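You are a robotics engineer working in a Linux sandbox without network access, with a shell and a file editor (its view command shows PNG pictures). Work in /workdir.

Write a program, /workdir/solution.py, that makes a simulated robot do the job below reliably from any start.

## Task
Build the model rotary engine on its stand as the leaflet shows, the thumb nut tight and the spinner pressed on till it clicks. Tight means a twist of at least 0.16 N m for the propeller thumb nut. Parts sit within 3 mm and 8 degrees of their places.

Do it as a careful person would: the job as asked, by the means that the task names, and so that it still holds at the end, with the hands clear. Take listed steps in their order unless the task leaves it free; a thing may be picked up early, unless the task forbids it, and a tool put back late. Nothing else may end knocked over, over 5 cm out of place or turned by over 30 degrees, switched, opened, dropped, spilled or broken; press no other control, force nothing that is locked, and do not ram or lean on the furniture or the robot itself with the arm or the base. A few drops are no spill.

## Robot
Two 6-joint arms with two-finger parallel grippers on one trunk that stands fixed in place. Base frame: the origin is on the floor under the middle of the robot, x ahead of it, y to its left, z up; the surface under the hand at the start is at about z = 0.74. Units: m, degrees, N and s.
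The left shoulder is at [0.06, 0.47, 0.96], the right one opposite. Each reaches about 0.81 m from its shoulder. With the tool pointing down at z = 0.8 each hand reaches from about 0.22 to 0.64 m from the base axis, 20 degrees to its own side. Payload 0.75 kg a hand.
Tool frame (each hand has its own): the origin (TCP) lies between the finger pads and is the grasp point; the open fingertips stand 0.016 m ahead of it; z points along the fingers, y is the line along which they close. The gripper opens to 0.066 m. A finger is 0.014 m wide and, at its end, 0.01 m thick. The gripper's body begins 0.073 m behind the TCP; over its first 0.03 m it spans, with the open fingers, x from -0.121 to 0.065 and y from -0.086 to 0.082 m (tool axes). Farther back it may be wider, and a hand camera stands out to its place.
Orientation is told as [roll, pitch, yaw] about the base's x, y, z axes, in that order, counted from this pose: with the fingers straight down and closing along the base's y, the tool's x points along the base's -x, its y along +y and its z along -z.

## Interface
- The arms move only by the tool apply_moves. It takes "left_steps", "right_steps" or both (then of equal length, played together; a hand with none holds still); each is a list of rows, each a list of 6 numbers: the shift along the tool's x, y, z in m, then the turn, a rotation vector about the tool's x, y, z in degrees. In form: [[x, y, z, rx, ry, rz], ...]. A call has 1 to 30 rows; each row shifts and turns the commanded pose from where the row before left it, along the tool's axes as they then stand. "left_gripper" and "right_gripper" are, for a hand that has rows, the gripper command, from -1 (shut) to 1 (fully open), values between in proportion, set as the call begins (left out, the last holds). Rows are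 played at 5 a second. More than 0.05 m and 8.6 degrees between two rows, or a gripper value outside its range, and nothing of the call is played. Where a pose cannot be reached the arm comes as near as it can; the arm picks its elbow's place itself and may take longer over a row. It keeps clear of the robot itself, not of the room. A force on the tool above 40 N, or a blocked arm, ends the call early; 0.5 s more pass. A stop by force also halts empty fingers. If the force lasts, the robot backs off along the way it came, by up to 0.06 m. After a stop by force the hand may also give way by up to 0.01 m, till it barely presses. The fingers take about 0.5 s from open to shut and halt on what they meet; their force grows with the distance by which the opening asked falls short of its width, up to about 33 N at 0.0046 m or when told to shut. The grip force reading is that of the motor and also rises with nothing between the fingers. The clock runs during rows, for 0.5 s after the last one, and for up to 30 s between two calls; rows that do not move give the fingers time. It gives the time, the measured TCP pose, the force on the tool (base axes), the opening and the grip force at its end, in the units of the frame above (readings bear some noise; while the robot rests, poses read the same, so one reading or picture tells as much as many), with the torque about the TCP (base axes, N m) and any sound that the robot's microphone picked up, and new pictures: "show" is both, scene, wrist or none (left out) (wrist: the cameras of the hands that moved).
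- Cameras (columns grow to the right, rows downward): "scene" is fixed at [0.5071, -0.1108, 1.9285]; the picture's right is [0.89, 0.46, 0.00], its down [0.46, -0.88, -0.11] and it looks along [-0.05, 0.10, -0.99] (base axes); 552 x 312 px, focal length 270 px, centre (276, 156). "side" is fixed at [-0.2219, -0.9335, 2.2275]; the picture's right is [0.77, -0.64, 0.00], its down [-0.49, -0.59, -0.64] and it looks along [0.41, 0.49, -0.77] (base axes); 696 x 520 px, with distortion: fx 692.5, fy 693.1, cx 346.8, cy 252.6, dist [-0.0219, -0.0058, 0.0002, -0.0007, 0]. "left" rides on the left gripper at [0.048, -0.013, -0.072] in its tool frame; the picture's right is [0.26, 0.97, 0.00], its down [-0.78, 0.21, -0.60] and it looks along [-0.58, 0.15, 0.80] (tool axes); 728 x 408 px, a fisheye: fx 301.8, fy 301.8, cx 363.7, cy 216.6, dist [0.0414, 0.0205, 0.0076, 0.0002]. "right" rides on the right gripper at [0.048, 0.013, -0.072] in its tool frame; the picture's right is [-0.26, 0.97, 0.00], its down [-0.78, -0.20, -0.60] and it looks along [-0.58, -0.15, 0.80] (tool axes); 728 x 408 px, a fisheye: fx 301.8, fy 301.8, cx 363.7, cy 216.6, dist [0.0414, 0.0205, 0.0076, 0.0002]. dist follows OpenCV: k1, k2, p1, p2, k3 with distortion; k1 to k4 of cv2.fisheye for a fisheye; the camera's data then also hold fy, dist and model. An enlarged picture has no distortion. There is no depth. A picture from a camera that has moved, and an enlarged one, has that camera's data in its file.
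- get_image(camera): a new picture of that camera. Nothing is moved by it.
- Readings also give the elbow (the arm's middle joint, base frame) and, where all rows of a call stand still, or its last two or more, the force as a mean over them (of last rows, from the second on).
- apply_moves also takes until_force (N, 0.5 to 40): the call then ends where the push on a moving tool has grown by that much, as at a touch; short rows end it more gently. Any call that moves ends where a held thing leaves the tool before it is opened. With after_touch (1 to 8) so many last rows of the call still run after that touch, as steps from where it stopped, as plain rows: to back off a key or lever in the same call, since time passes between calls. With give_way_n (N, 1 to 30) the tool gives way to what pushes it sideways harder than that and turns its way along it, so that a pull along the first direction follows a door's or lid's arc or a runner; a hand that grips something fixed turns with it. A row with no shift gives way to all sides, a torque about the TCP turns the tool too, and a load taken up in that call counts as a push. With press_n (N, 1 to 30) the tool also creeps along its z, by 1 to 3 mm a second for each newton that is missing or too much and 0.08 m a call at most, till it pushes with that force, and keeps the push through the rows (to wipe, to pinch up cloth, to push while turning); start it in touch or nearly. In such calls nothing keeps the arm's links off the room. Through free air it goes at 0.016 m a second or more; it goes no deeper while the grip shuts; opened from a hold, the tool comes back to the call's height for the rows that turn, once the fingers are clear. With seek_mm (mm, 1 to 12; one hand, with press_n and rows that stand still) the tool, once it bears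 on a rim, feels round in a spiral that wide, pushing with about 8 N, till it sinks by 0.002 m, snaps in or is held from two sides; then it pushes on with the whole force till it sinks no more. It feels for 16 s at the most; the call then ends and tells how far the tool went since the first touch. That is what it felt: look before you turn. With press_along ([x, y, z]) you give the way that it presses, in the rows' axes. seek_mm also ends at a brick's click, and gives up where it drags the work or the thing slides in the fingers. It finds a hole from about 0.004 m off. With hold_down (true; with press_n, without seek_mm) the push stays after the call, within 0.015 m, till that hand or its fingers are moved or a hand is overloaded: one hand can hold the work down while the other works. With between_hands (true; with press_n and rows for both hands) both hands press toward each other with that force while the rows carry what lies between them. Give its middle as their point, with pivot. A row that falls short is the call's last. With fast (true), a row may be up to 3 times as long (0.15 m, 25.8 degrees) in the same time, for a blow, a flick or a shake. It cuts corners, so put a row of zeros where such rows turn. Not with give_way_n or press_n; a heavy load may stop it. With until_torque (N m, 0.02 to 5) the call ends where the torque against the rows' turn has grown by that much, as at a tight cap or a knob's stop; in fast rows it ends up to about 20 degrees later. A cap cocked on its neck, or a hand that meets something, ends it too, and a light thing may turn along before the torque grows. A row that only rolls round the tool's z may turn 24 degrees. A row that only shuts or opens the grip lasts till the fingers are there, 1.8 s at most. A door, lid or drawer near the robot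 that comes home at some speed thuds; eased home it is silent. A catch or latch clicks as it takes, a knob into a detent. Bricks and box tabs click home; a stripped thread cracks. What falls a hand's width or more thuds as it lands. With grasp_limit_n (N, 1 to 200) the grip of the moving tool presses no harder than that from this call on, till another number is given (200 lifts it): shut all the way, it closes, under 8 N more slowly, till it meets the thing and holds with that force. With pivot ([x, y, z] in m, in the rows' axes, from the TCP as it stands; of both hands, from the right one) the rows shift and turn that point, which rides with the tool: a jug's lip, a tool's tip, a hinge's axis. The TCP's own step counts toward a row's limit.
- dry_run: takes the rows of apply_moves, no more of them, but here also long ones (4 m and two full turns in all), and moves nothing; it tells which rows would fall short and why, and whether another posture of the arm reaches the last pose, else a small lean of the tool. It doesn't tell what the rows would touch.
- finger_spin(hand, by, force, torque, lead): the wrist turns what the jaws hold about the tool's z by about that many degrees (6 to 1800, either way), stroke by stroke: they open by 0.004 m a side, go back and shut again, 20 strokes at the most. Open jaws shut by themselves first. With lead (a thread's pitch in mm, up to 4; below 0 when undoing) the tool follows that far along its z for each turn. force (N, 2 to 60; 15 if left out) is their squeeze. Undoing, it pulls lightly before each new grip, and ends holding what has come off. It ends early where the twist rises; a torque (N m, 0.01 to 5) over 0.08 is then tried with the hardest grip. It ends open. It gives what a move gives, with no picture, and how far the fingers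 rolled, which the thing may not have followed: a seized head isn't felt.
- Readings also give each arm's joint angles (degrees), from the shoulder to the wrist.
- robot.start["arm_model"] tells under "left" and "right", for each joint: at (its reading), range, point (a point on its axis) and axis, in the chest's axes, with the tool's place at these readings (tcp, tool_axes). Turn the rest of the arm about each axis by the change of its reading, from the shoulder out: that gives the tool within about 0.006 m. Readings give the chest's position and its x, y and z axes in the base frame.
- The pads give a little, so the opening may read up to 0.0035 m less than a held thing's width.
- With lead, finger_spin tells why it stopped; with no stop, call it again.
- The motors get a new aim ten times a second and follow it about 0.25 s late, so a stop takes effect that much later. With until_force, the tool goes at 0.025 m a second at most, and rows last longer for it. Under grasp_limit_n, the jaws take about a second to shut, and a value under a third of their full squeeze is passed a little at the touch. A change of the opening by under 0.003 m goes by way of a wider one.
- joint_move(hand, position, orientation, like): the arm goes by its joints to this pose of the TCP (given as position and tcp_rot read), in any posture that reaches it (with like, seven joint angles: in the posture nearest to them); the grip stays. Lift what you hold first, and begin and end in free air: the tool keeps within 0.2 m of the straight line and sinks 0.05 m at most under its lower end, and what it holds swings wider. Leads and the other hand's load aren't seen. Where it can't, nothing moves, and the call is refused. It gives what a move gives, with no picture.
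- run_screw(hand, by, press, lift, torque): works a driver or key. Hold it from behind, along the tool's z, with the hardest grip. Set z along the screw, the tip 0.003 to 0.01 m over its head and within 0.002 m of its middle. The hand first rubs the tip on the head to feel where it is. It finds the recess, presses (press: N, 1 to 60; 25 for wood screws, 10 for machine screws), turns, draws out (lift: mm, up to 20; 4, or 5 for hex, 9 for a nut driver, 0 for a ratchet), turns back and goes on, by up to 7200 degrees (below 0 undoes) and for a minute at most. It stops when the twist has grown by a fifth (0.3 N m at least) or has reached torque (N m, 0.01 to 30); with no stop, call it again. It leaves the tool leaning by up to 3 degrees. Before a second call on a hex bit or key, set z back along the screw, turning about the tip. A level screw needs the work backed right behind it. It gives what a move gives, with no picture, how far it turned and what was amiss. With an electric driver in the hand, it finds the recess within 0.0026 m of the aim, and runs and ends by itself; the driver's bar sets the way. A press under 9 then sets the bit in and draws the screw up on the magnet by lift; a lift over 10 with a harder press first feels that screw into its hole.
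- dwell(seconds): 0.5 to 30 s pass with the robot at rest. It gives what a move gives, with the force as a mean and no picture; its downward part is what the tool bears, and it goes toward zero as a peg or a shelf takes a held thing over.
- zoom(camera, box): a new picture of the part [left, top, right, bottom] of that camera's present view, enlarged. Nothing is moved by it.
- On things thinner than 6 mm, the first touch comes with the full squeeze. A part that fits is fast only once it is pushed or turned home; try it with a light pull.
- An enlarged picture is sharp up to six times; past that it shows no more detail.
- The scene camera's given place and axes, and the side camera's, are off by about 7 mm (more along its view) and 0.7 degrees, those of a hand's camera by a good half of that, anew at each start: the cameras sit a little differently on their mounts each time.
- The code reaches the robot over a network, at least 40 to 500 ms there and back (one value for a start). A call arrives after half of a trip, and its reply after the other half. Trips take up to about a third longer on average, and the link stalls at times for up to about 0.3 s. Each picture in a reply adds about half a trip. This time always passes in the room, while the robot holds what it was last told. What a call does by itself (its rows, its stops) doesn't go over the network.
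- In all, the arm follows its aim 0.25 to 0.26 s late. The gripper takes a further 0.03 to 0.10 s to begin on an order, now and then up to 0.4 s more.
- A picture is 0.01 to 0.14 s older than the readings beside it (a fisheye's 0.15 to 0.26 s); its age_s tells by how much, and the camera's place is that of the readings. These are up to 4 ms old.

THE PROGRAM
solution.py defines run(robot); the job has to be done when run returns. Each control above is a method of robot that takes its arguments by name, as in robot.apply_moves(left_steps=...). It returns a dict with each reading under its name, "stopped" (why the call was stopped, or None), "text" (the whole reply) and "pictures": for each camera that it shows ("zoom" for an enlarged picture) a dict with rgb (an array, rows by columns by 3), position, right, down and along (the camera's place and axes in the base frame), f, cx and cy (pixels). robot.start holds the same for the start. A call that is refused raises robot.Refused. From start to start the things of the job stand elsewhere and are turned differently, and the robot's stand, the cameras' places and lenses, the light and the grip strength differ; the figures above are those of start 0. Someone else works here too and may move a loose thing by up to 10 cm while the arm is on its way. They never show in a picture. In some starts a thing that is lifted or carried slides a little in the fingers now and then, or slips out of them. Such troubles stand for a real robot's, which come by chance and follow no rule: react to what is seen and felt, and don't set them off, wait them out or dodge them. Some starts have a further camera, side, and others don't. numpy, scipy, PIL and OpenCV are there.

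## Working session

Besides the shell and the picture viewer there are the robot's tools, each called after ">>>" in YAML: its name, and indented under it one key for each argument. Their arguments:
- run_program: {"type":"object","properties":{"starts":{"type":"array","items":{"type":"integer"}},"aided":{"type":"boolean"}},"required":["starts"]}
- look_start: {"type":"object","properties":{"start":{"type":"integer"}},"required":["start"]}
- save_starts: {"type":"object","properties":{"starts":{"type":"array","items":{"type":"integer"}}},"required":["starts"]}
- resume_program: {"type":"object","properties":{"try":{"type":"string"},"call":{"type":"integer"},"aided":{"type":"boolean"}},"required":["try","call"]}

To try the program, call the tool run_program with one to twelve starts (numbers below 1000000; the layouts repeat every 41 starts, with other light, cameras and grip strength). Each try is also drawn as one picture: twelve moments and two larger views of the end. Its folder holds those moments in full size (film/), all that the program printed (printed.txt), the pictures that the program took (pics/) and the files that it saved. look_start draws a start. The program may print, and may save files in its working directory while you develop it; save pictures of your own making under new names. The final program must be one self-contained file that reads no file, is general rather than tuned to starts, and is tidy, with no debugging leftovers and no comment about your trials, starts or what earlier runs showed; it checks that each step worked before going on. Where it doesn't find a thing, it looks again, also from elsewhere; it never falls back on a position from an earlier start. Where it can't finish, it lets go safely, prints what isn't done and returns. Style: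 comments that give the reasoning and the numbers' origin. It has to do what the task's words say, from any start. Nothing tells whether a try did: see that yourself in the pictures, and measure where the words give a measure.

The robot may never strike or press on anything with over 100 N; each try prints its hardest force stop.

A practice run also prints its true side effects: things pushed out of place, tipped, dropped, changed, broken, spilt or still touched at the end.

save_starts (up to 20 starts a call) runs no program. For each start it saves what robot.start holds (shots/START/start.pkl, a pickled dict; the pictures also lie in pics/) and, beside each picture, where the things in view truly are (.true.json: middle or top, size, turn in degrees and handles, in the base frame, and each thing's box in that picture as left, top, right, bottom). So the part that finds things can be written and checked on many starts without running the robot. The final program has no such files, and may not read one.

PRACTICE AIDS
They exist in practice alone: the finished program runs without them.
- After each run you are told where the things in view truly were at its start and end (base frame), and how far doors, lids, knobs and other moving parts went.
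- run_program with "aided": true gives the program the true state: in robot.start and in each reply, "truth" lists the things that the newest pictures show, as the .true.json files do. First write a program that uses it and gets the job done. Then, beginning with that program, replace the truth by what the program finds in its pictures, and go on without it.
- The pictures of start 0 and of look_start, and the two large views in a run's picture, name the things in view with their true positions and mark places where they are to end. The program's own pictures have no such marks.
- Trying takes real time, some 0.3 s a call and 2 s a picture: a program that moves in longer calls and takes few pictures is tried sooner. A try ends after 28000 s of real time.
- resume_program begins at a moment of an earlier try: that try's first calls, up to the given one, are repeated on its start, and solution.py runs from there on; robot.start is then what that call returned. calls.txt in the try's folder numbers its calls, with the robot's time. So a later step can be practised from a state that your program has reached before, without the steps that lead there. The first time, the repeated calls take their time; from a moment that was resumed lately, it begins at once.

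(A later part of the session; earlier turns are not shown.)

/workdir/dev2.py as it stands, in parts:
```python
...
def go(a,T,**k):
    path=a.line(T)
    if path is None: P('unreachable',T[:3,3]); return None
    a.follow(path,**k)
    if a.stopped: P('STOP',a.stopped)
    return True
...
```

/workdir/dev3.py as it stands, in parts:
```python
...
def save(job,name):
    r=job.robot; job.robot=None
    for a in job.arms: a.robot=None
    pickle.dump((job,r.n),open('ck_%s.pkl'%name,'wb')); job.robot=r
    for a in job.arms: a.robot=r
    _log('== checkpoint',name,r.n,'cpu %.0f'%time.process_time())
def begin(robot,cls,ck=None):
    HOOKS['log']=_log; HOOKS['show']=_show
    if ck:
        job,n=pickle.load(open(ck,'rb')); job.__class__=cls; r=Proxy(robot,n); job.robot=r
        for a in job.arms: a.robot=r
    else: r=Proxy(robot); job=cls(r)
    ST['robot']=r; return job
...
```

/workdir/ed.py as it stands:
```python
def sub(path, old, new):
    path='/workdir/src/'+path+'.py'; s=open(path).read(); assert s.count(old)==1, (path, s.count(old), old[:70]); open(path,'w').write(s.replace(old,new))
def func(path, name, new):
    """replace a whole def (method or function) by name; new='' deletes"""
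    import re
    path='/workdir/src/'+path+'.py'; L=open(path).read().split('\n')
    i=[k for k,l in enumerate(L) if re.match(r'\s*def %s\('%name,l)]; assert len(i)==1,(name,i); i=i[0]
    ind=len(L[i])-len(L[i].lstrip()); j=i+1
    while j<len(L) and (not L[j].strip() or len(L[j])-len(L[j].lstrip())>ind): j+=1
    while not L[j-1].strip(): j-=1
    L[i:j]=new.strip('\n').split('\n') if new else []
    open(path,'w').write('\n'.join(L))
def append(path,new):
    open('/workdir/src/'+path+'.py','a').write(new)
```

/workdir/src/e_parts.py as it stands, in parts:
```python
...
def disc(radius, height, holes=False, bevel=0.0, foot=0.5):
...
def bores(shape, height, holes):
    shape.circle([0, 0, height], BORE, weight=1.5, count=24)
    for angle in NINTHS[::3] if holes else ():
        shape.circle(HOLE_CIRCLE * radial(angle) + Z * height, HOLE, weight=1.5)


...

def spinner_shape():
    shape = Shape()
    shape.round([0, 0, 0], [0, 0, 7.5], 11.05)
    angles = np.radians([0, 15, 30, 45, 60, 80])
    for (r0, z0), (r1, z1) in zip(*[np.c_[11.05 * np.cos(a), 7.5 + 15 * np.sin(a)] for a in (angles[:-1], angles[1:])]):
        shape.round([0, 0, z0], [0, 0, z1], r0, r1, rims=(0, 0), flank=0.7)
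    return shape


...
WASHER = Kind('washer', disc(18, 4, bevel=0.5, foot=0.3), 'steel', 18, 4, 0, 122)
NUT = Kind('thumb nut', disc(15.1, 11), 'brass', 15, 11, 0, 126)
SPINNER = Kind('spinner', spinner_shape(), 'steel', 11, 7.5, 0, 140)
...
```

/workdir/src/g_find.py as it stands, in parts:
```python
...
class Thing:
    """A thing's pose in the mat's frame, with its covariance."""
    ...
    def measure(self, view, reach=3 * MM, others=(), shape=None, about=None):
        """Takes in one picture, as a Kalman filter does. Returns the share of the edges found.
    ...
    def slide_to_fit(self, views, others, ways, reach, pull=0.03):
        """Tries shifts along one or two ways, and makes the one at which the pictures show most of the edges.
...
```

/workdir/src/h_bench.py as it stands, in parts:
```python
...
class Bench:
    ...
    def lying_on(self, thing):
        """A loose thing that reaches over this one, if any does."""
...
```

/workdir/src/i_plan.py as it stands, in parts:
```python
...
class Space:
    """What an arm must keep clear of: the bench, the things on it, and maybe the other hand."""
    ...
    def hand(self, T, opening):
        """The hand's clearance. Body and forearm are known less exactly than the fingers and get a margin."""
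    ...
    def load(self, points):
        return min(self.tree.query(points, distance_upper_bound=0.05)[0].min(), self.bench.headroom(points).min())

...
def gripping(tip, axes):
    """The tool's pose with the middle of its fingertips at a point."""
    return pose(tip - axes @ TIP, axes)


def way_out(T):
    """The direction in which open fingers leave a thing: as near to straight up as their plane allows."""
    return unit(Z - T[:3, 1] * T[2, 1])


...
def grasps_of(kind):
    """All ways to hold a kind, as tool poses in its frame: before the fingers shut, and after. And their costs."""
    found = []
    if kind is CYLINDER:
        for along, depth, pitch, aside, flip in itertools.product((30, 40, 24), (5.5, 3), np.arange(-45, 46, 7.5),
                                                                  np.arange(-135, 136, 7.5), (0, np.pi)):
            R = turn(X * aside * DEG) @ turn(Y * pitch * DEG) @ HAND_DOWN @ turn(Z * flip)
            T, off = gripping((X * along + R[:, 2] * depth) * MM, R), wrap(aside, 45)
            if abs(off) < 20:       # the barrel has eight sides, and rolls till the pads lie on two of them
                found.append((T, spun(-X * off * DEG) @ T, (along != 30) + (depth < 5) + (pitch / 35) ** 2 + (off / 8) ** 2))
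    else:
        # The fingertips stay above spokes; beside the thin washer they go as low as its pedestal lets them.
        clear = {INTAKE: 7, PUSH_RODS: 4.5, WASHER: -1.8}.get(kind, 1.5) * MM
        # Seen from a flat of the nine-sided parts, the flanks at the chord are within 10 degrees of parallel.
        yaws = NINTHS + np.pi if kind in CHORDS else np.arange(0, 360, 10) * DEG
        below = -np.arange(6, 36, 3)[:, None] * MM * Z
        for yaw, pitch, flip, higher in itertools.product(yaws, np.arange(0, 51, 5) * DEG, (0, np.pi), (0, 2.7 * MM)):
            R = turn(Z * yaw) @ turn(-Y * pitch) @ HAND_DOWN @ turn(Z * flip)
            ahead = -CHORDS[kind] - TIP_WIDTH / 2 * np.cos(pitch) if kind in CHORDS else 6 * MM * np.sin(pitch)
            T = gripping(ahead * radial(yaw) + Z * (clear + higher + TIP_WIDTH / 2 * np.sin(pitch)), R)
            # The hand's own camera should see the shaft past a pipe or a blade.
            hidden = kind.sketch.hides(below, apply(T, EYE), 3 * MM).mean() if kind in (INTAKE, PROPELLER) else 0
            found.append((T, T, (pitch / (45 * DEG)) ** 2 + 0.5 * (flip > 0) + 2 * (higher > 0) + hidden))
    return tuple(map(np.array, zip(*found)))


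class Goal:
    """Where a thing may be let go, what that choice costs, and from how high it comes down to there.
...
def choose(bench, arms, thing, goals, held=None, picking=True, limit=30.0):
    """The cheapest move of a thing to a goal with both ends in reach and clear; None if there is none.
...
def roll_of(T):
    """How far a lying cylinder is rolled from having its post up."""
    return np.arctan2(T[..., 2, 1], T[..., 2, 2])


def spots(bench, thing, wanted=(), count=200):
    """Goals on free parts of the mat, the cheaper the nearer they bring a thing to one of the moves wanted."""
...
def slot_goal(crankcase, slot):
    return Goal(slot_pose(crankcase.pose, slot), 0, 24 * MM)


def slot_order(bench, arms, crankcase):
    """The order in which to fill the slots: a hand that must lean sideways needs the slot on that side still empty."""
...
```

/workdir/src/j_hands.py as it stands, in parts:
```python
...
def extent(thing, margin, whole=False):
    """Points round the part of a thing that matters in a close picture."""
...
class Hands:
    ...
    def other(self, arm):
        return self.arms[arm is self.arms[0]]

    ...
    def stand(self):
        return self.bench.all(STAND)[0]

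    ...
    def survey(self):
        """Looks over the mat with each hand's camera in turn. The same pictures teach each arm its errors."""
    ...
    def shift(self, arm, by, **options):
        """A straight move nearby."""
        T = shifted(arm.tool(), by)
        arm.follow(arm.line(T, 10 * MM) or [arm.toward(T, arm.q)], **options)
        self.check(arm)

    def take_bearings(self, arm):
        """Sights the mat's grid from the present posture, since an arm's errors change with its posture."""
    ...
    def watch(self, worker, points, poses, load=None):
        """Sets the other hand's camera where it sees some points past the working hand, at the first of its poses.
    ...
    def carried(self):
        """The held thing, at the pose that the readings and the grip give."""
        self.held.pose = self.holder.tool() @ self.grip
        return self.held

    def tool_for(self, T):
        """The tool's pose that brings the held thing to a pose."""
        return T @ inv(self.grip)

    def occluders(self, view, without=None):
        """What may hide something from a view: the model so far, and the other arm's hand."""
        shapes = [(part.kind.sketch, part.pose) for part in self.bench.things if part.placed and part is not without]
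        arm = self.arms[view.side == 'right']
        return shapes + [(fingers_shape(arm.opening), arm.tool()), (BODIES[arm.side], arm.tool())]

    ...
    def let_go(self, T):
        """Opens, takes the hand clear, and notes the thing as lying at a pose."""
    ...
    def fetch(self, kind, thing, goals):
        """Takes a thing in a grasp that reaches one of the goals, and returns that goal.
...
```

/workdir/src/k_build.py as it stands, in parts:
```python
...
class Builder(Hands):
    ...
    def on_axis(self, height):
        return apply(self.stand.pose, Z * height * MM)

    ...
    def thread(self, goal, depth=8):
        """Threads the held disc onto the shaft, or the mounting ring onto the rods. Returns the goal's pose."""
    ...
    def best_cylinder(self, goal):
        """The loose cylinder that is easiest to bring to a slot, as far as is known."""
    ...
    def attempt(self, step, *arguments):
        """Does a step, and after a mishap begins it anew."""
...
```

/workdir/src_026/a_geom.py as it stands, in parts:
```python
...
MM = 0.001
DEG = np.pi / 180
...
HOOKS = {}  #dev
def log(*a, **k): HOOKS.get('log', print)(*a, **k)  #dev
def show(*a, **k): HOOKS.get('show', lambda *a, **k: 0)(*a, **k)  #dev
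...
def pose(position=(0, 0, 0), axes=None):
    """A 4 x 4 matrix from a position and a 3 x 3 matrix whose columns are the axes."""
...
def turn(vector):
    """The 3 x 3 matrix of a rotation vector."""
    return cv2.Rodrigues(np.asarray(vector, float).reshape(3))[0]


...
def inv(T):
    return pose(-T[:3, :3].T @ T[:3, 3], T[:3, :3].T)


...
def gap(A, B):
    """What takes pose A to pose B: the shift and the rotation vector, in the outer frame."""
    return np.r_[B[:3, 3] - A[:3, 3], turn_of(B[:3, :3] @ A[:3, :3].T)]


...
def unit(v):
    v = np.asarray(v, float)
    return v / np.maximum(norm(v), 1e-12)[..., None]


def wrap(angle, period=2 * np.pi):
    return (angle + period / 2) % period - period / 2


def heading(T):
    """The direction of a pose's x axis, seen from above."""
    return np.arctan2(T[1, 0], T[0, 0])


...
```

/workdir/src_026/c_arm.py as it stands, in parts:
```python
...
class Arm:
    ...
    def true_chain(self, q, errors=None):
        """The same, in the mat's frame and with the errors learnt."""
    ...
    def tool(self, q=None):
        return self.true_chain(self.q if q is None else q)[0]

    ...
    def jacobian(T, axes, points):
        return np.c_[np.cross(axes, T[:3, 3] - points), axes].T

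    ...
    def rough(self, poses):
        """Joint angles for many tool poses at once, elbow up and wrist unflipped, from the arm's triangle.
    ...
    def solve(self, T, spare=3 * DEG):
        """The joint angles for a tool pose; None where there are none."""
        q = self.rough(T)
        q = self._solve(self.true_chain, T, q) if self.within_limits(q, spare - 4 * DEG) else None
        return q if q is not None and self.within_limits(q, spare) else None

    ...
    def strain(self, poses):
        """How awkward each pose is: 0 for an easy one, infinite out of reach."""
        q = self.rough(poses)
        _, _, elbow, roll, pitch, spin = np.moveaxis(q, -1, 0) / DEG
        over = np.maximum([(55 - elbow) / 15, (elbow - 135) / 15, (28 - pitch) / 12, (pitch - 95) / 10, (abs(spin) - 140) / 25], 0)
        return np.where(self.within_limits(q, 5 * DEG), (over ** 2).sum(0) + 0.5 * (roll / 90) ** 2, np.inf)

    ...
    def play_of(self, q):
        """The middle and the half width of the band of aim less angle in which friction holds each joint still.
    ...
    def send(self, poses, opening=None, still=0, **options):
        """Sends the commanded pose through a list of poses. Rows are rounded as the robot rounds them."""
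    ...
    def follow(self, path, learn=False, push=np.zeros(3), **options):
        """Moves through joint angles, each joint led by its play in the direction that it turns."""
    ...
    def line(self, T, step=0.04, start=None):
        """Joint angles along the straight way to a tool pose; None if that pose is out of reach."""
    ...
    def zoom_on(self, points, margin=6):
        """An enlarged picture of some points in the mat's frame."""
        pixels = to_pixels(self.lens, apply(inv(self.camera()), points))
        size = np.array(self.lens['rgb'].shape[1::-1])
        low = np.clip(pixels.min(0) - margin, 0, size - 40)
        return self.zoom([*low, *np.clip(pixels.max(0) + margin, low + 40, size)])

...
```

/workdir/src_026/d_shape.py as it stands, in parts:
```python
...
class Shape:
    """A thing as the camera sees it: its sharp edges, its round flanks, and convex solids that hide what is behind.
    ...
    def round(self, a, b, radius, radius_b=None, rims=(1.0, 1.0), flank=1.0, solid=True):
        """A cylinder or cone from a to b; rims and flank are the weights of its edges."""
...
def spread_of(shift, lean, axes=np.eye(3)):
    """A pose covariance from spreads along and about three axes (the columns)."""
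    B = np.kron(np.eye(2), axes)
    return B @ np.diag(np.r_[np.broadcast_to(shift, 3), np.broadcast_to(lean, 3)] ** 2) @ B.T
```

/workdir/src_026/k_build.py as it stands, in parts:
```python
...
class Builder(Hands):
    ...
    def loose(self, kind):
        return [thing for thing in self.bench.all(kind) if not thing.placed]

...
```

```bash
cd /workdir; python3 - <<'E'
from ed import *
sub('e_parts',"""def spinner_shape():""","""def nut_shape():
    \"\"\"A knurled wheel on a narrow collar.\"\"\"
    shape = Shape()
    shape.round([0, 0, 0], [0, 0, 4.5], 8, rims=(0.2, 0), flank=0.2)
    shape.round([0, 0, 4.5], [0, 0, 13.5], 14.9, rims=(0.7, 1), flank=0.7)
    bores(shape, 13.5, False)
    return shape


def spinner_shape():""")
sub('e_parts',"disc(15.1, 11), 'brass', 15, 11, 0, 126)","nut_shape(), 'brass', 15, 13.5, 0, 126)")
sub('i_plan',"{INTAKE: 7, PUSH_RODS: 4.5, WASHER: -1.8}","{INTAKE: 7, PUSH_RODS: 4.5, WASHER: -1.8, NUT: 4.5}")
E
cat > src/l_top.py <<'E'
from k_build import *

# ---------------------------------------------------------------- the thumb nut and the spinner


class Finisher(Builder):

    def centred(self, height, yaw):
        return pose(self.stand.pose[:3, 3] * [1, 1, 0] + Z * height, turn(Z * yaw))

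    def swing_of(self, arm, grasp, yaws):
        """The longest run of these yaws through which a hand can turn the nut, high or low on the thread."""
        poses = np.array([[self.centred(height, yaw) @ grasp for yaw in yaws] for height in (NUT.seat, SHAFT_TOP * MM)])
        good = np.all(arm.strain(poses) < 3, 0)
        good[1:] &= np.abs(np.diff(arm.rough(poses), axis=1)).max((0, 2)) < 12 * DEG
        space = Space(self.bench, arm, self.bench.all(NUT))
        good[good] = [space.hand(T, 44 * MM) > 1.5 * MM for T in poses[0][good]]
        runs = [list(run) for ok, run in itertools.groupby(range(len(yaws)), good.__getitem__) if ok]
        return yaws[max(runs, key=len, default=[])]

    def best_swing(self):
        """The hand, the grasp and the yaws that give the longest strokes."""
        options = []
        for arm, pitch, flip in itertools.product(self.arms, np.arange(0, 51, 5) * DEG, (0, np.pi)):
            grasp = gripping(np.array([6 * np.sin(pitch), 0, 4.5 + 5 * np.sin(pitch)]) * MM, turn(-Y * pitch) @ HAND_DOWN @ turn(Z * flip))
            yaws = self.swing_of(arm, grasp, np.arange(220, -221, -5) * DEG)
            spare = max(len(yaws) - 41, 0) // 2
            options.append((arm, grasp, yaws[spare:len(yaws) - spare]))
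        return max(options, key=lambda option: len(option[2]))

    def swing(self, arm, grasp, height, yaws, **options):
        arm.follow([arm.solve(self.centred(height, yaw) @ grasp, 0) for yaw in yaws], **options)

    def height_of(self, thing, arm, low, high):
        """How high a part sits on the shaft, by one hand's camera; None if it doesn't show."""
        view = arm.zoom_on(np.concatenate([extent(Thing(thing.kind, self.centred(height, 0), None), 10 * MM) for height in (low, high)]))
        hiding = self.occluders(view, thing)
        fit = Thing(thing.kind, self.centred((low + high) / 2, 0), None)
        across = unit(np.cross(Z, view.pose[:3, 3] - fit.middle))
        fit.slide_to_fit([view], [hiding], np.array([Z, across * 3 * MM / ((high - low) / 2)]), (high - low) / 2)
        fit.spread = spread_of(0.5 * MM, 0.5 * DEG)
        share = fit.measure(view, 1 * MM, hiding)
        log('  height', thing.kind.name, (fit.pose[:3, 3] - self.stand.pose[:3, 3]) / MM, '%.2f' % share); show('h', view, fit)  #dev
        return fit.pose[2, 3] if share > 0.35 else None
E
cat > solution.py <<'E'
import sys; sys.path.insert(0,'/workdir')
from dev3 import *
START=int(os.getcwd().split('start')[-1])
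def tq(job,arm):
    L=job.robot.last; T=arm.tool(); F=np.array(L[arm.side+'_wrist_force']); M=np.array(L[arm.side+'_torque'])
    lag=arm.aim-arm.q-arm.play_of(arm.q)[0]; W=np.linalg.solve(arm.jacobian(*arm.true_chain(arm.q)).T,lag*arm.STIFFNESS); r=(T[:3,3]-job.on_axis(130))
    return 'tq %.2f axis %.2f lagtq %.2f F'%(M[2],(M+np.cross(r,F))[2],(W[3:]+np.cross(r,W[:3]))[2]),F,'op %.1f'%(arm.opening/MM),'grip',arm.squeeze
def nut(job):
    goal=job.fetch(NUT,next(iter(job.bench.loose(NUT)),None),[Goal(job.centred(0.148,y*DEG),0,18*MM) for y in range(0,360,10)])
    try: job.thread(goal,4)
    except Trouble as e: log('T',e)
    arm=job.holder; w=job.other(arm); n=job.held; job.pending=None; save(job,'nut')
    for f in (1,2,3):
        arm.follow([arm.q],push=-f*Z,still=2); log('push',f,job.carried().pose[2,3]/MM)
        if job.carried().pose[2,3]<0.135: break
    h=job.height_of(n,w,0.120,0.156) or job.carried().pose[2,3]
    G=inv(job.grip); y0=heading(job.carried().pose); yaws=job.swing_of(arm,G,y0-np.arange(0,120,5)*DEG); log('first swing',len(yaws)*5)
    if len(yaws): job.swing(arm,G,h,yaws,push=-2*Z,until_torque=0.25); log(*tq(job,arm),arm.stopped)
    h=job.height_of(n,w,0.120,0.156) or h
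    job.let_go(job.centred(h,0)); n.placed=True
    arm,G,yaws=job.best_swing(); w=job.other(arm); log('swing',arm.side,G[:3,2],yaws[0]/DEG,yaws[-1]/DEG)
    job.go(arm,job.centred(h+0.03,yaws[0])@G,44*MM)
    job.watch(arm,extent(n,1*MM),[job.centred(0.13,y)@G for y in yaws[::max(len(yaws)//6,1)]]); job.take_bearings(arm)
    arm.follow(arm.line(job.centred(h,yaws[0])@G,8*MM),learn=True,still=2)
    lim={0:8,1:14,2:200}[START%3]; turned=0
    for i in range(150):
        if i%2==0: h=job.height_of(n,w,max(h-0.012,0.115),h+0.004) or h
        arm.send([],opening=0,still=5,grasp_limit_n=lim); a=tq(job,arm)[0]
        job.swing(arm,G,h,np.linspace(yaws[0],yaws[-1],int((yaws[0]-yaws[-1])/(7*DEG))+2)[1:],push=-1*Z,until_torque=0.2)
        y=heading(arm.tool()@inv(G)); turned+=(yaws[0]-y)%(2*np.pi)/DEG
        log('stroke',i,'%.0f'%turned,a,'|',*tq(job,arm),'dz %.1f'%(((arm.tool()@inv(G))[2,3]-h)/MM))
        if arm.stopped: log(arm.said[:300]); break
        if i>12 and h>0.147: log('no progress'); break
        arm.send([],opening=44*MM,still=3); job.swing(arm,G,h,yaws[::-1][1::2].tolist()+[yaws[0]],learn=True,still=1)
    for top in (0.25,0.35,0.5,0.7)[:4 if START%2 else 2]:
        arm.send([],opening=44*MM,still=3); h=job.height_of(n,w,max(h-0.012,0.115),h+0.004) or h
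        y=yaws[0]-(yaws[0]-heading(arm.tool()@inv(G)))%(2*np.pi); job.swing(arm,G,h,np.linspace(max(y,yaws[-1]),yaws[0],12),learn=True,still=1)
        arm.send([],opening=0,still=5,grasp_limit_n=200); log('shut',*tq(job,arm)); y0=heading(arm.tool()@inv(G))
        for k in range(1,30):
            job.swing(arm,G,h,[yaws[0]-1.5*k*DEG],still=2); r=tq(job,arm); log('  tighten',k*1.5,'%.1f'%(wrap(y0-heading(arm.tool()@inv(G)))/DEG),*r)
            if abs(float(r[0].split()[3]))>top or arm.stopped: break
    arm.send([],opening=44*MM,still=3); job.shift(arm,0.04*way_out(arm.tool())); h=job.height_of(n,w,max(h-0.012,0.115),h+0.004) or h; n.pose=job.centred(h,0); save(job,'tight')
    goal=job.fetch(SPINNER,next(iter(job.bench.loose(SPINNER)),None),[Goal(job.centred(0.142,y*DEG),0,24*MM) for y in range(0,360,10)])
    try: T=job.thread(goal,4)
    except Trouble as e: log('T',e); return
    arm=job.holder; w=job.other(arm); s=job.held
    for f in (1,2,3,5,7,10,13,16,20,25):
        z=job.carried().pose[2,3]; T[2,3]=z
        arm.follow([arm.solve(job.tool_for(T),0)],push=-f*Z,still=2); log('press',f,gap(job.centred(0,heading(T)),job.carried().pose)/U,*tq(job,arm))
        if 'click' in arm.said.lower(): log(arm.said[:400]); break
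        if job.carried().pose[2,3]<h+0.006 or arm.stopped: break
        if f in (3,10): job.height_of(s,w,0.125,0.156)
    job.height_of(s,w,0.125,0.156); arm.follow([arm.q],still=2); job.let_go(T); job.height_of(s,w,0.125,0.156)
@guarded
def run(robot):
    job=begin(robot,Finisher); job.survey(); save(job,'survey')
    if START>=100:
        for k in (RING,INTAKE,CRANKCASE): job.attempt(job.fit,job.bring_disc,k); save(job,k.name.split()[0])
        for s in slot_order(job.bench,job.arms,job.bench.all(CRANKCASE)[0]) if START>=200 else ():
            log('SLOT',s); job.attempt(job.fit,job.bring_cylinder,s)
        save(job,'cylinders')
        for k in (COVER,PUSH_RODS,BOSS,PROPELLER,WASHER): job.attempt(job.fit,job.bring_disc,k); save(job,k.name.split()[-1])
    nut(job)
E
python3 -c "
from dev3 import *
a_geom.HOOKS['log']=lambda *a,**k: print(*a)
import time
job,n=pickle.load(open('runs/026_start47/ck_crankcase.pkl','rb')); job.__class__=Finisher; job.bench.setbacks=0
t0=time.time(); a,G,y=job.best_swing(); print(job.stand.pose[:3,3],a.side,G[:3,2],y[[0,-1]]/DEG,time.time()-t0)
case=job.bench.all(CRANKCASE)[0]; o=slot_order(job.bench,job.arms,case); print(time.time()-t0)
g=slot_goal(case,o[0]); c=job.best_cylinder(g); print(c.middle,roll_of(c.pose)/DEG,time.time()-t0)
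w=[m for a in job.arms if (m:=choose(job.bench,[a],c,[g],picking=False))]; sp=spots(job.bench,c,w); print(time.time()-t0)
choose(job.bench,job.arms,c,sp,limit=60); print(time.time()-t0,[job.bench.lying_on(t) for t in job.bench.loose()],time.time()-t0)
" | cut -c1-330
```

```text
[ 0.51  0.08 -0.  ] left [ 0.57  0.   -0.82] [  25. -110.] 2.8740527629852295
  choose cylinder left cost 6.4 lean -45 z [-0.5  -0.61 -0.61] tip [39. -2. -2.] at [527.  93.  66.] roll -0 64
  choose cylinder left cost 6.4 lean -45 z [-0.5  -0.61 -0.61] tip [39. -2. -2.] at [527.  93.  66.] roll -0 64
  choose cylinder left cost 1.2 lean 0 z [-0.38  0.   -0.92] tip [28.  0. -5.] at [514. 104.  66.] roll -0 1
  choose cylinder left cost 0.0 lean 0 z [-0.13  0.   -0.99] tip [29.  0. -5.] at [497. 104.  66.] roll 0 1
  choose cylinder left cost 0.0 lean 0 z [ 0.  0. -1.] tip [30.  0. -6.] at [484.  93.  66.] roll 0 1
  choose cylinder left cost 0.1 lean 0 z [-0.13  0.   -0.99] tip [29.  0. -5.] at [481.  76.  67.] roll 0 1
  choose cylinder right cost 0.6 lean 0 z [-0.38  0.   -0.92] tip [28.  0. -5.] at [489.  61.  67.] roll 0 1
  choose cylinder right cost 1.4 lean 0 z [-0.61  0.   -0.79] tip [27.  0. -4.] at [505.  55.  67.] roll -0 3
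  choose cylinder right cost 4.9 lean 45 z [-0.61  0.56 -0.56] tip [37.  3. -3.] at [521.  61.  67.] roll -0 115
  choose cylinder right cost 2.6 lean 45 z [ 0.13  0.7  -0.7 ] tip [31.  4. -4.] at [521.  61.  67.] roll -0 13
  choose cylinder right cost 3.1 lean 45 z [ 0.26  0.68 -0.68] tip [31.  4. -4.] at [530.  76.  67.] roll -0 14
  choose cylinder right cost 4.9 lean 45 z [-0.61  0.56 -0.56] tip [37.  3. -3.] at [521.  61.  67.] roll -0 115
  choose cylinder right cost 2.6 lean 45 z [ 0.13  0.7  -0.7 ] tip [31.  4. -4.] at [521.  61.  67.] roll -0 13
  choose cylinder left cost 2.3 lean -45 z [ 0.   -0.71 -0.71] tip [30. -4. -4.] at [527.  93.  66.] roll -0 1
  choose cylinder left cost 2.5 lean -45 z [ 0.26 -0.68 -0.68] tip [31. -4. -4.] at [530.  76.  67.] roll -0 4
  choose cylinder left cost 2.5 lean -45 z [ 0.26 -0.68 -0.68] tip [31. -4. -4.] at [530.  76.  67.] roll -0 4
  choose cylinder left cost 2.3 lean -45 z [ 0.   -0.71 -0.71] tip [30. -4. -4.] at [527.  93.  66.] roll -0 1
slots [(8, -10, np.float64(2.5)), (0, 30, np.float64(2.3)), (7, -50, np.float64(2.6)), (6, -90, np.float64(1.4)), (5, -130, np.float64(0.6)), (4, -170, np.float64(0.1)), (3, 150, np.float64(0.0)), (2, 110, np.float64(0.0)), (1, 70, np.float64(1.2))]
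9.058662414550781
  choose cylinder left cost 2.5 lean -45 z [ 0.26 -0.68 -0.68] tip [31. -4. -4.] at [530.  76.  67.] roll -0 4
[0.31 0.35 0.01] 0.0 25.244762897491455
  choose cylinder right cost 3.1 lean 45 z [ 0.26  0.68 -0.68] tip [31.  4. -4.] at [530.  76.  67.] roll -0 2
  choose cylinder left cost 2.5 lean -45 z [ 0.26 -0.68 -0.68] tip [31. -4. -4.] at [530.  76.  67.] roll -0 4
28.125553607940674
  choose cylinder left cost 6.7 lean 0 z [ 0.  0. -1.] tip [30.  0. -6.] at [335. 307.  17.] roll 45 3
29.392115831375122 [None, None, None, None, None, None, None, None, None, None, None, None, None, None, None, None] 29.552116870880127
```

```bash
cd /workdir; cat solution.py; wc -l src/*.py; cat dev3.py; free -m
```

```text
import sys; sys.path.insert(0,'/workdir')
from dev3 import *
START=int(os.getcwd().split('start')[-1])
def tq(job,arm):
    L=job.robot.last; T=arm.tool(); F=np.array(L[arm.side+'_wrist_force']); M=np.array(L[arm.side+'_torque'])
    lag=arm.aim-arm.q-arm.play_of(arm.q)[0]; W=np.linalg.solve(arm.jacobian(*arm.true_chain(arm.q)).T,lag*arm.STIFFNESS); r=(T[:3,3]-job.on_axis(130))
    return 'tq %.2f axis %.2f lagtq %.2f F'%(M[2],(M+np.cross(r,F))[2],(W[3:]+np.cross(r,W[:3]))[2]),F,'op %.1f'%(arm.opening/MM),'grip',arm.squeeze
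def nut(job):
    goal=job.fetch(NUT,next(iter(job.bench.loose(NUT)),None),[Goal(job.centred(0.148,y*DEG),0,18*MM) for y in range(0,360,10)])
    try: job.thread(goal,4)
    except Trouble as e: log('T',e)
    arm=job.holder; w=job.other(arm); n=job.held; job.pending=None; save(job,'nut')
    for f in (1,2,3):
        arm.follow([arm.q],push=-f*Z,still=2); log('push',f,job.carried().pose[2,3]/MM)
        if job.carried().pose[2,3]<0.135: break
    h=job.height_of(n,w,0.120,0.156) or job.carried().pose[2,3]
    G=inv(job.grip); y0=heading(job.carried().pose); yaws=job.swing_of(arm,G,y0-np.arange(0,120,5)*DEG); log('first swing',len(yaws)*5)
    if len(yaws): job.swing(arm,G,h,yaws,push=-2*Z,until_torque=0.25); log(*tq(job,arm),arm.stopped)
    h=job.height_of(n,w,0.120,0.156) or h
    job.let_go(job.centred(h,0)); n.placed=True
    arm,G,yaws=job.best_swing(); w=job.other(arm); log('swing',arm.side,G[:3,2],yaws[0]/DEG,yaws[-1]/DEG)
    job.go(arm,job.centred(h+0.03,yaws[0])@G,44*MM)
    job.watch(arm,extent(n,1*MM),[job.centred(0.13,y)@G for y in yaws[::max(len(yaws)//6,1)]]); job.take_bearings(arm)
    arm.follow(arm.line(job.centred(h,yaws[0])@G,8*MM),learn=True,still=2)
    lim={0:8,1:14,2:200}[START%3]; turned=0
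    for i in range(150):
        if i%2==0: h=job.height_of(n,w,max(h-0.012,0.115),h+0.004) or h
        arm.send([],opening=0,still=5,grasp_limit_n=lim); a=tq(job,arm)[0]
        job.swing(arm,G,h,np.linspace(yaws[0],yaws[-1],int((yaws[0]-yaws[-1])/(7*DEG))+2)[1:],push=-1*Z,until_torque=0.2)
        y=heading(arm.tool()@inv(G)); turned+=(yaws[0]-y)%(2*np.pi)/DEG
        log('stroke',i,'%.0f'%turned,a,'|',*tq(job,arm),'dz %.1f'%(((arm.tool()@inv(G))[2,3]-h)/MM))
        if arm.stopped: log(arm.said[:300]); break
        if i>12 and h>0.147: log('no progress'); break
        arm.send([],opening=44*MM,still=3); job.swing(arm,G,h,yaws[::-1][1::2].tolist()+[yaws[0]],learn=True,still=1)
    for top in (0.25,0.35,0.5,0.7)[:4 if START%2 else 2]:
        arm.send([],opening=44*MM,still=3); h=job.height_of(n,w,max(h-0.012,0.115),h+0.004) or h
        y=yaws[0]-(yaws[0]-heading(arm.tool()@inv(G)))%(2*np.pi); job.swing(arm,G,h,np.linspace(max(y,yaws[-1]),yaws[0],12),learn=True,still=1)
        arm.send([],opening=0,still=5,grasp_limit_n=200); log('shut',*tq(job,arm)); y0=heading(arm.tool()@inv(G))
        for k in range(1,30):
            job.swing(arm,G,h,[yaws[0]-1.5*k*DEG],still=2); r=tq(job,arm); log('  tighten',k*1.5,'%.1f'%(wrap(y0-heading(arm.tool()@inv(G)))/DEG),*r)
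            if abs(float(r[0].split()[3]))>top or arm.stopped: break
    arm.send([],opening=44*MM,still=3); job.shift(arm,0.04*way_out(arm.tool())); h=job.height_of(n,w,max(h-0.012,0.115),h+0.004) or h; n.pose=job.centred(h,0); save(job,'tight')
    goal=job.fetch(SPINNER,next(iter(job.bench.loose(SPINNER)),None),[Goal(job.centred(0.142,y*DEG),0,24*MM) for y in range(0,360,10)])
    try: T=job.thread(goal,4)
    except Trouble as e: log('T',e); return
    arm=job.holder; w=job.other(arm); s=job.held
    for f in (1,2,3,5,7,10,13,16,20,25):
        z=job.carried().pose[2,3]; T[2,3]=z
        arm.follow([arm.solve(job.tool_for(T),0)],push=-f*Z,still=2); log('press',f,gap(job.centred(0,heading(T)),job.carried().pose)/U,*tq(job,arm))
        if 'click' in arm.said.lower(): log(arm.said[:400]); break
        if job.carried().pose[2,3]<h+0.006 or arm.stopped: break
        if f in (3,10): job.height_of(s,w,0.125,0.156)
    job.height_of(s,w,0.125,0.156); arm.follow([arm.q],still=2); job.let_go(T); job.height_of(s,w,0.125,0.156)
@guarded
def run(robot):
    job=begin(robot,Finisher); job.survey(); save(job,'survey')
    if START>=100:
        for k in (RING,INTAKE,CRANKCASE): job.attempt(job.fit,job.bring_disc,k); save(job,k.name.split()[0])
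        for s in slot_order(job.bench,job.arms,job.bench.all(CRANKCASE)[0]) if START>=200 else ():
            log('SLOT',s); job.attempt(job.fit,job.bring_cylinder,s)
        save(job,'cylinders')
        for k in (COVER,PUSH_RODS,BOSS,PROPELLER,WASHER): job.attempt(job.fit,job.bring_disc,k); save(job,k.name.split()[-1])
    nut(job)
   110 src/a_geom.py
   150 src/b_grid.py
   415 src/c_arm.py
   252 src/d_shape.py
   216 src/e_parts.py
    31 src/f_survey.py
   333 src/g_find.py
   129 src/h_bench.py
   328 src/i_plan.py
   485 src/j_hands.py
   220 src/k_build.py
    44 src/l_top.py
  2713 total
"""dev harness: logging, overlays, checkpoints"""
import sys,os,pickle,time,traceback,glob; sys.path.insert(0,'/workdir/src'); sys.path.insert(0,'/workdir')
from dev2 import *
import a_geom
exec('from %s import *'%sorted(glob.glob('/workdir/src/?_*.py'))[-1].split('/')[-1][:-3])
KINDS={k.name:k for k in KIT}
def _kind(n): return KINDS[n]
Kind.__reduce__=lambda self:(_kind,(self.name,))
class Proxy:
    def __init__(s,r,n=0): s._r=r; s.n=n; s.Refused=r.Refused; s.start=r.start; s.clock=0; s.last=None
    def __getattr__(s,k):
        f=getattr(s._r,k)
        def g(**a):
            s.n+=1; o=f(**a); s.clock=o.get('clock',s.clock); s.last=o
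            if k in('apply_moves','joint_move','dwell','finger_spin'):
                snd=[l for l in o['text'].split('\n') if 'sound' in l.lower() or 'heard' in l.lower()]
                if snd or o.get('stopped'): _log('    !!',snd,o.get('stopped') or '')
            return o
        return g
ST={}
def _log(*a,level=0):
    r=ST.get('robot'); P('%d|%d|%d'%(level,r.n if r else 0,r.clock if r else 0),*a)
def _show(tag,v,*things):
    d=View.__new__(View); d.__dict__.update({k:x for k,x in v.__dict__.items() if k not in('fingers','blind')})
    keep(d,tag,things=[(t.kind.name,t.pose.copy()) for t in things],call=ST['robot'].n); _log('  pic',len(LOG)-1,tag,level=2)
def save(job,name):
    r=job.robot; job.robot=None
    for a in job.arms: a.robot=None
    pickle.dump((job,r.n),open('ck_%s.pkl'%name,'wb')); job.robot=r
    for a in job.arms: a.robot=r
    _log('== checkpoint',name,r.n,'cpu %.0f'%time.process_time())
def begin(robot,cls,ck=None):
    HOOKS['log']=_log; HOOKS['show']=_show
    if ck:
        job,n=pickle.load(open(ck,'rb')); job.__class__=cls; r=Proxy(robot,n); job.robot=r
        for a in job.arms: a.robot=r
    else: r=Proxy(robot); job=cls(r)
    ST['robot']=r; return job
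def guarded(f):
    def run(robot):
        try: f(robot)
        except Exception: _log(traceback.format_exc()); print(traceback.format_exc()[-300:])
    return run
               total        used        free      shared  buff/cache   available
Mem:            3987         329        3590          13         285        3657
Swap:              0           0           0
```

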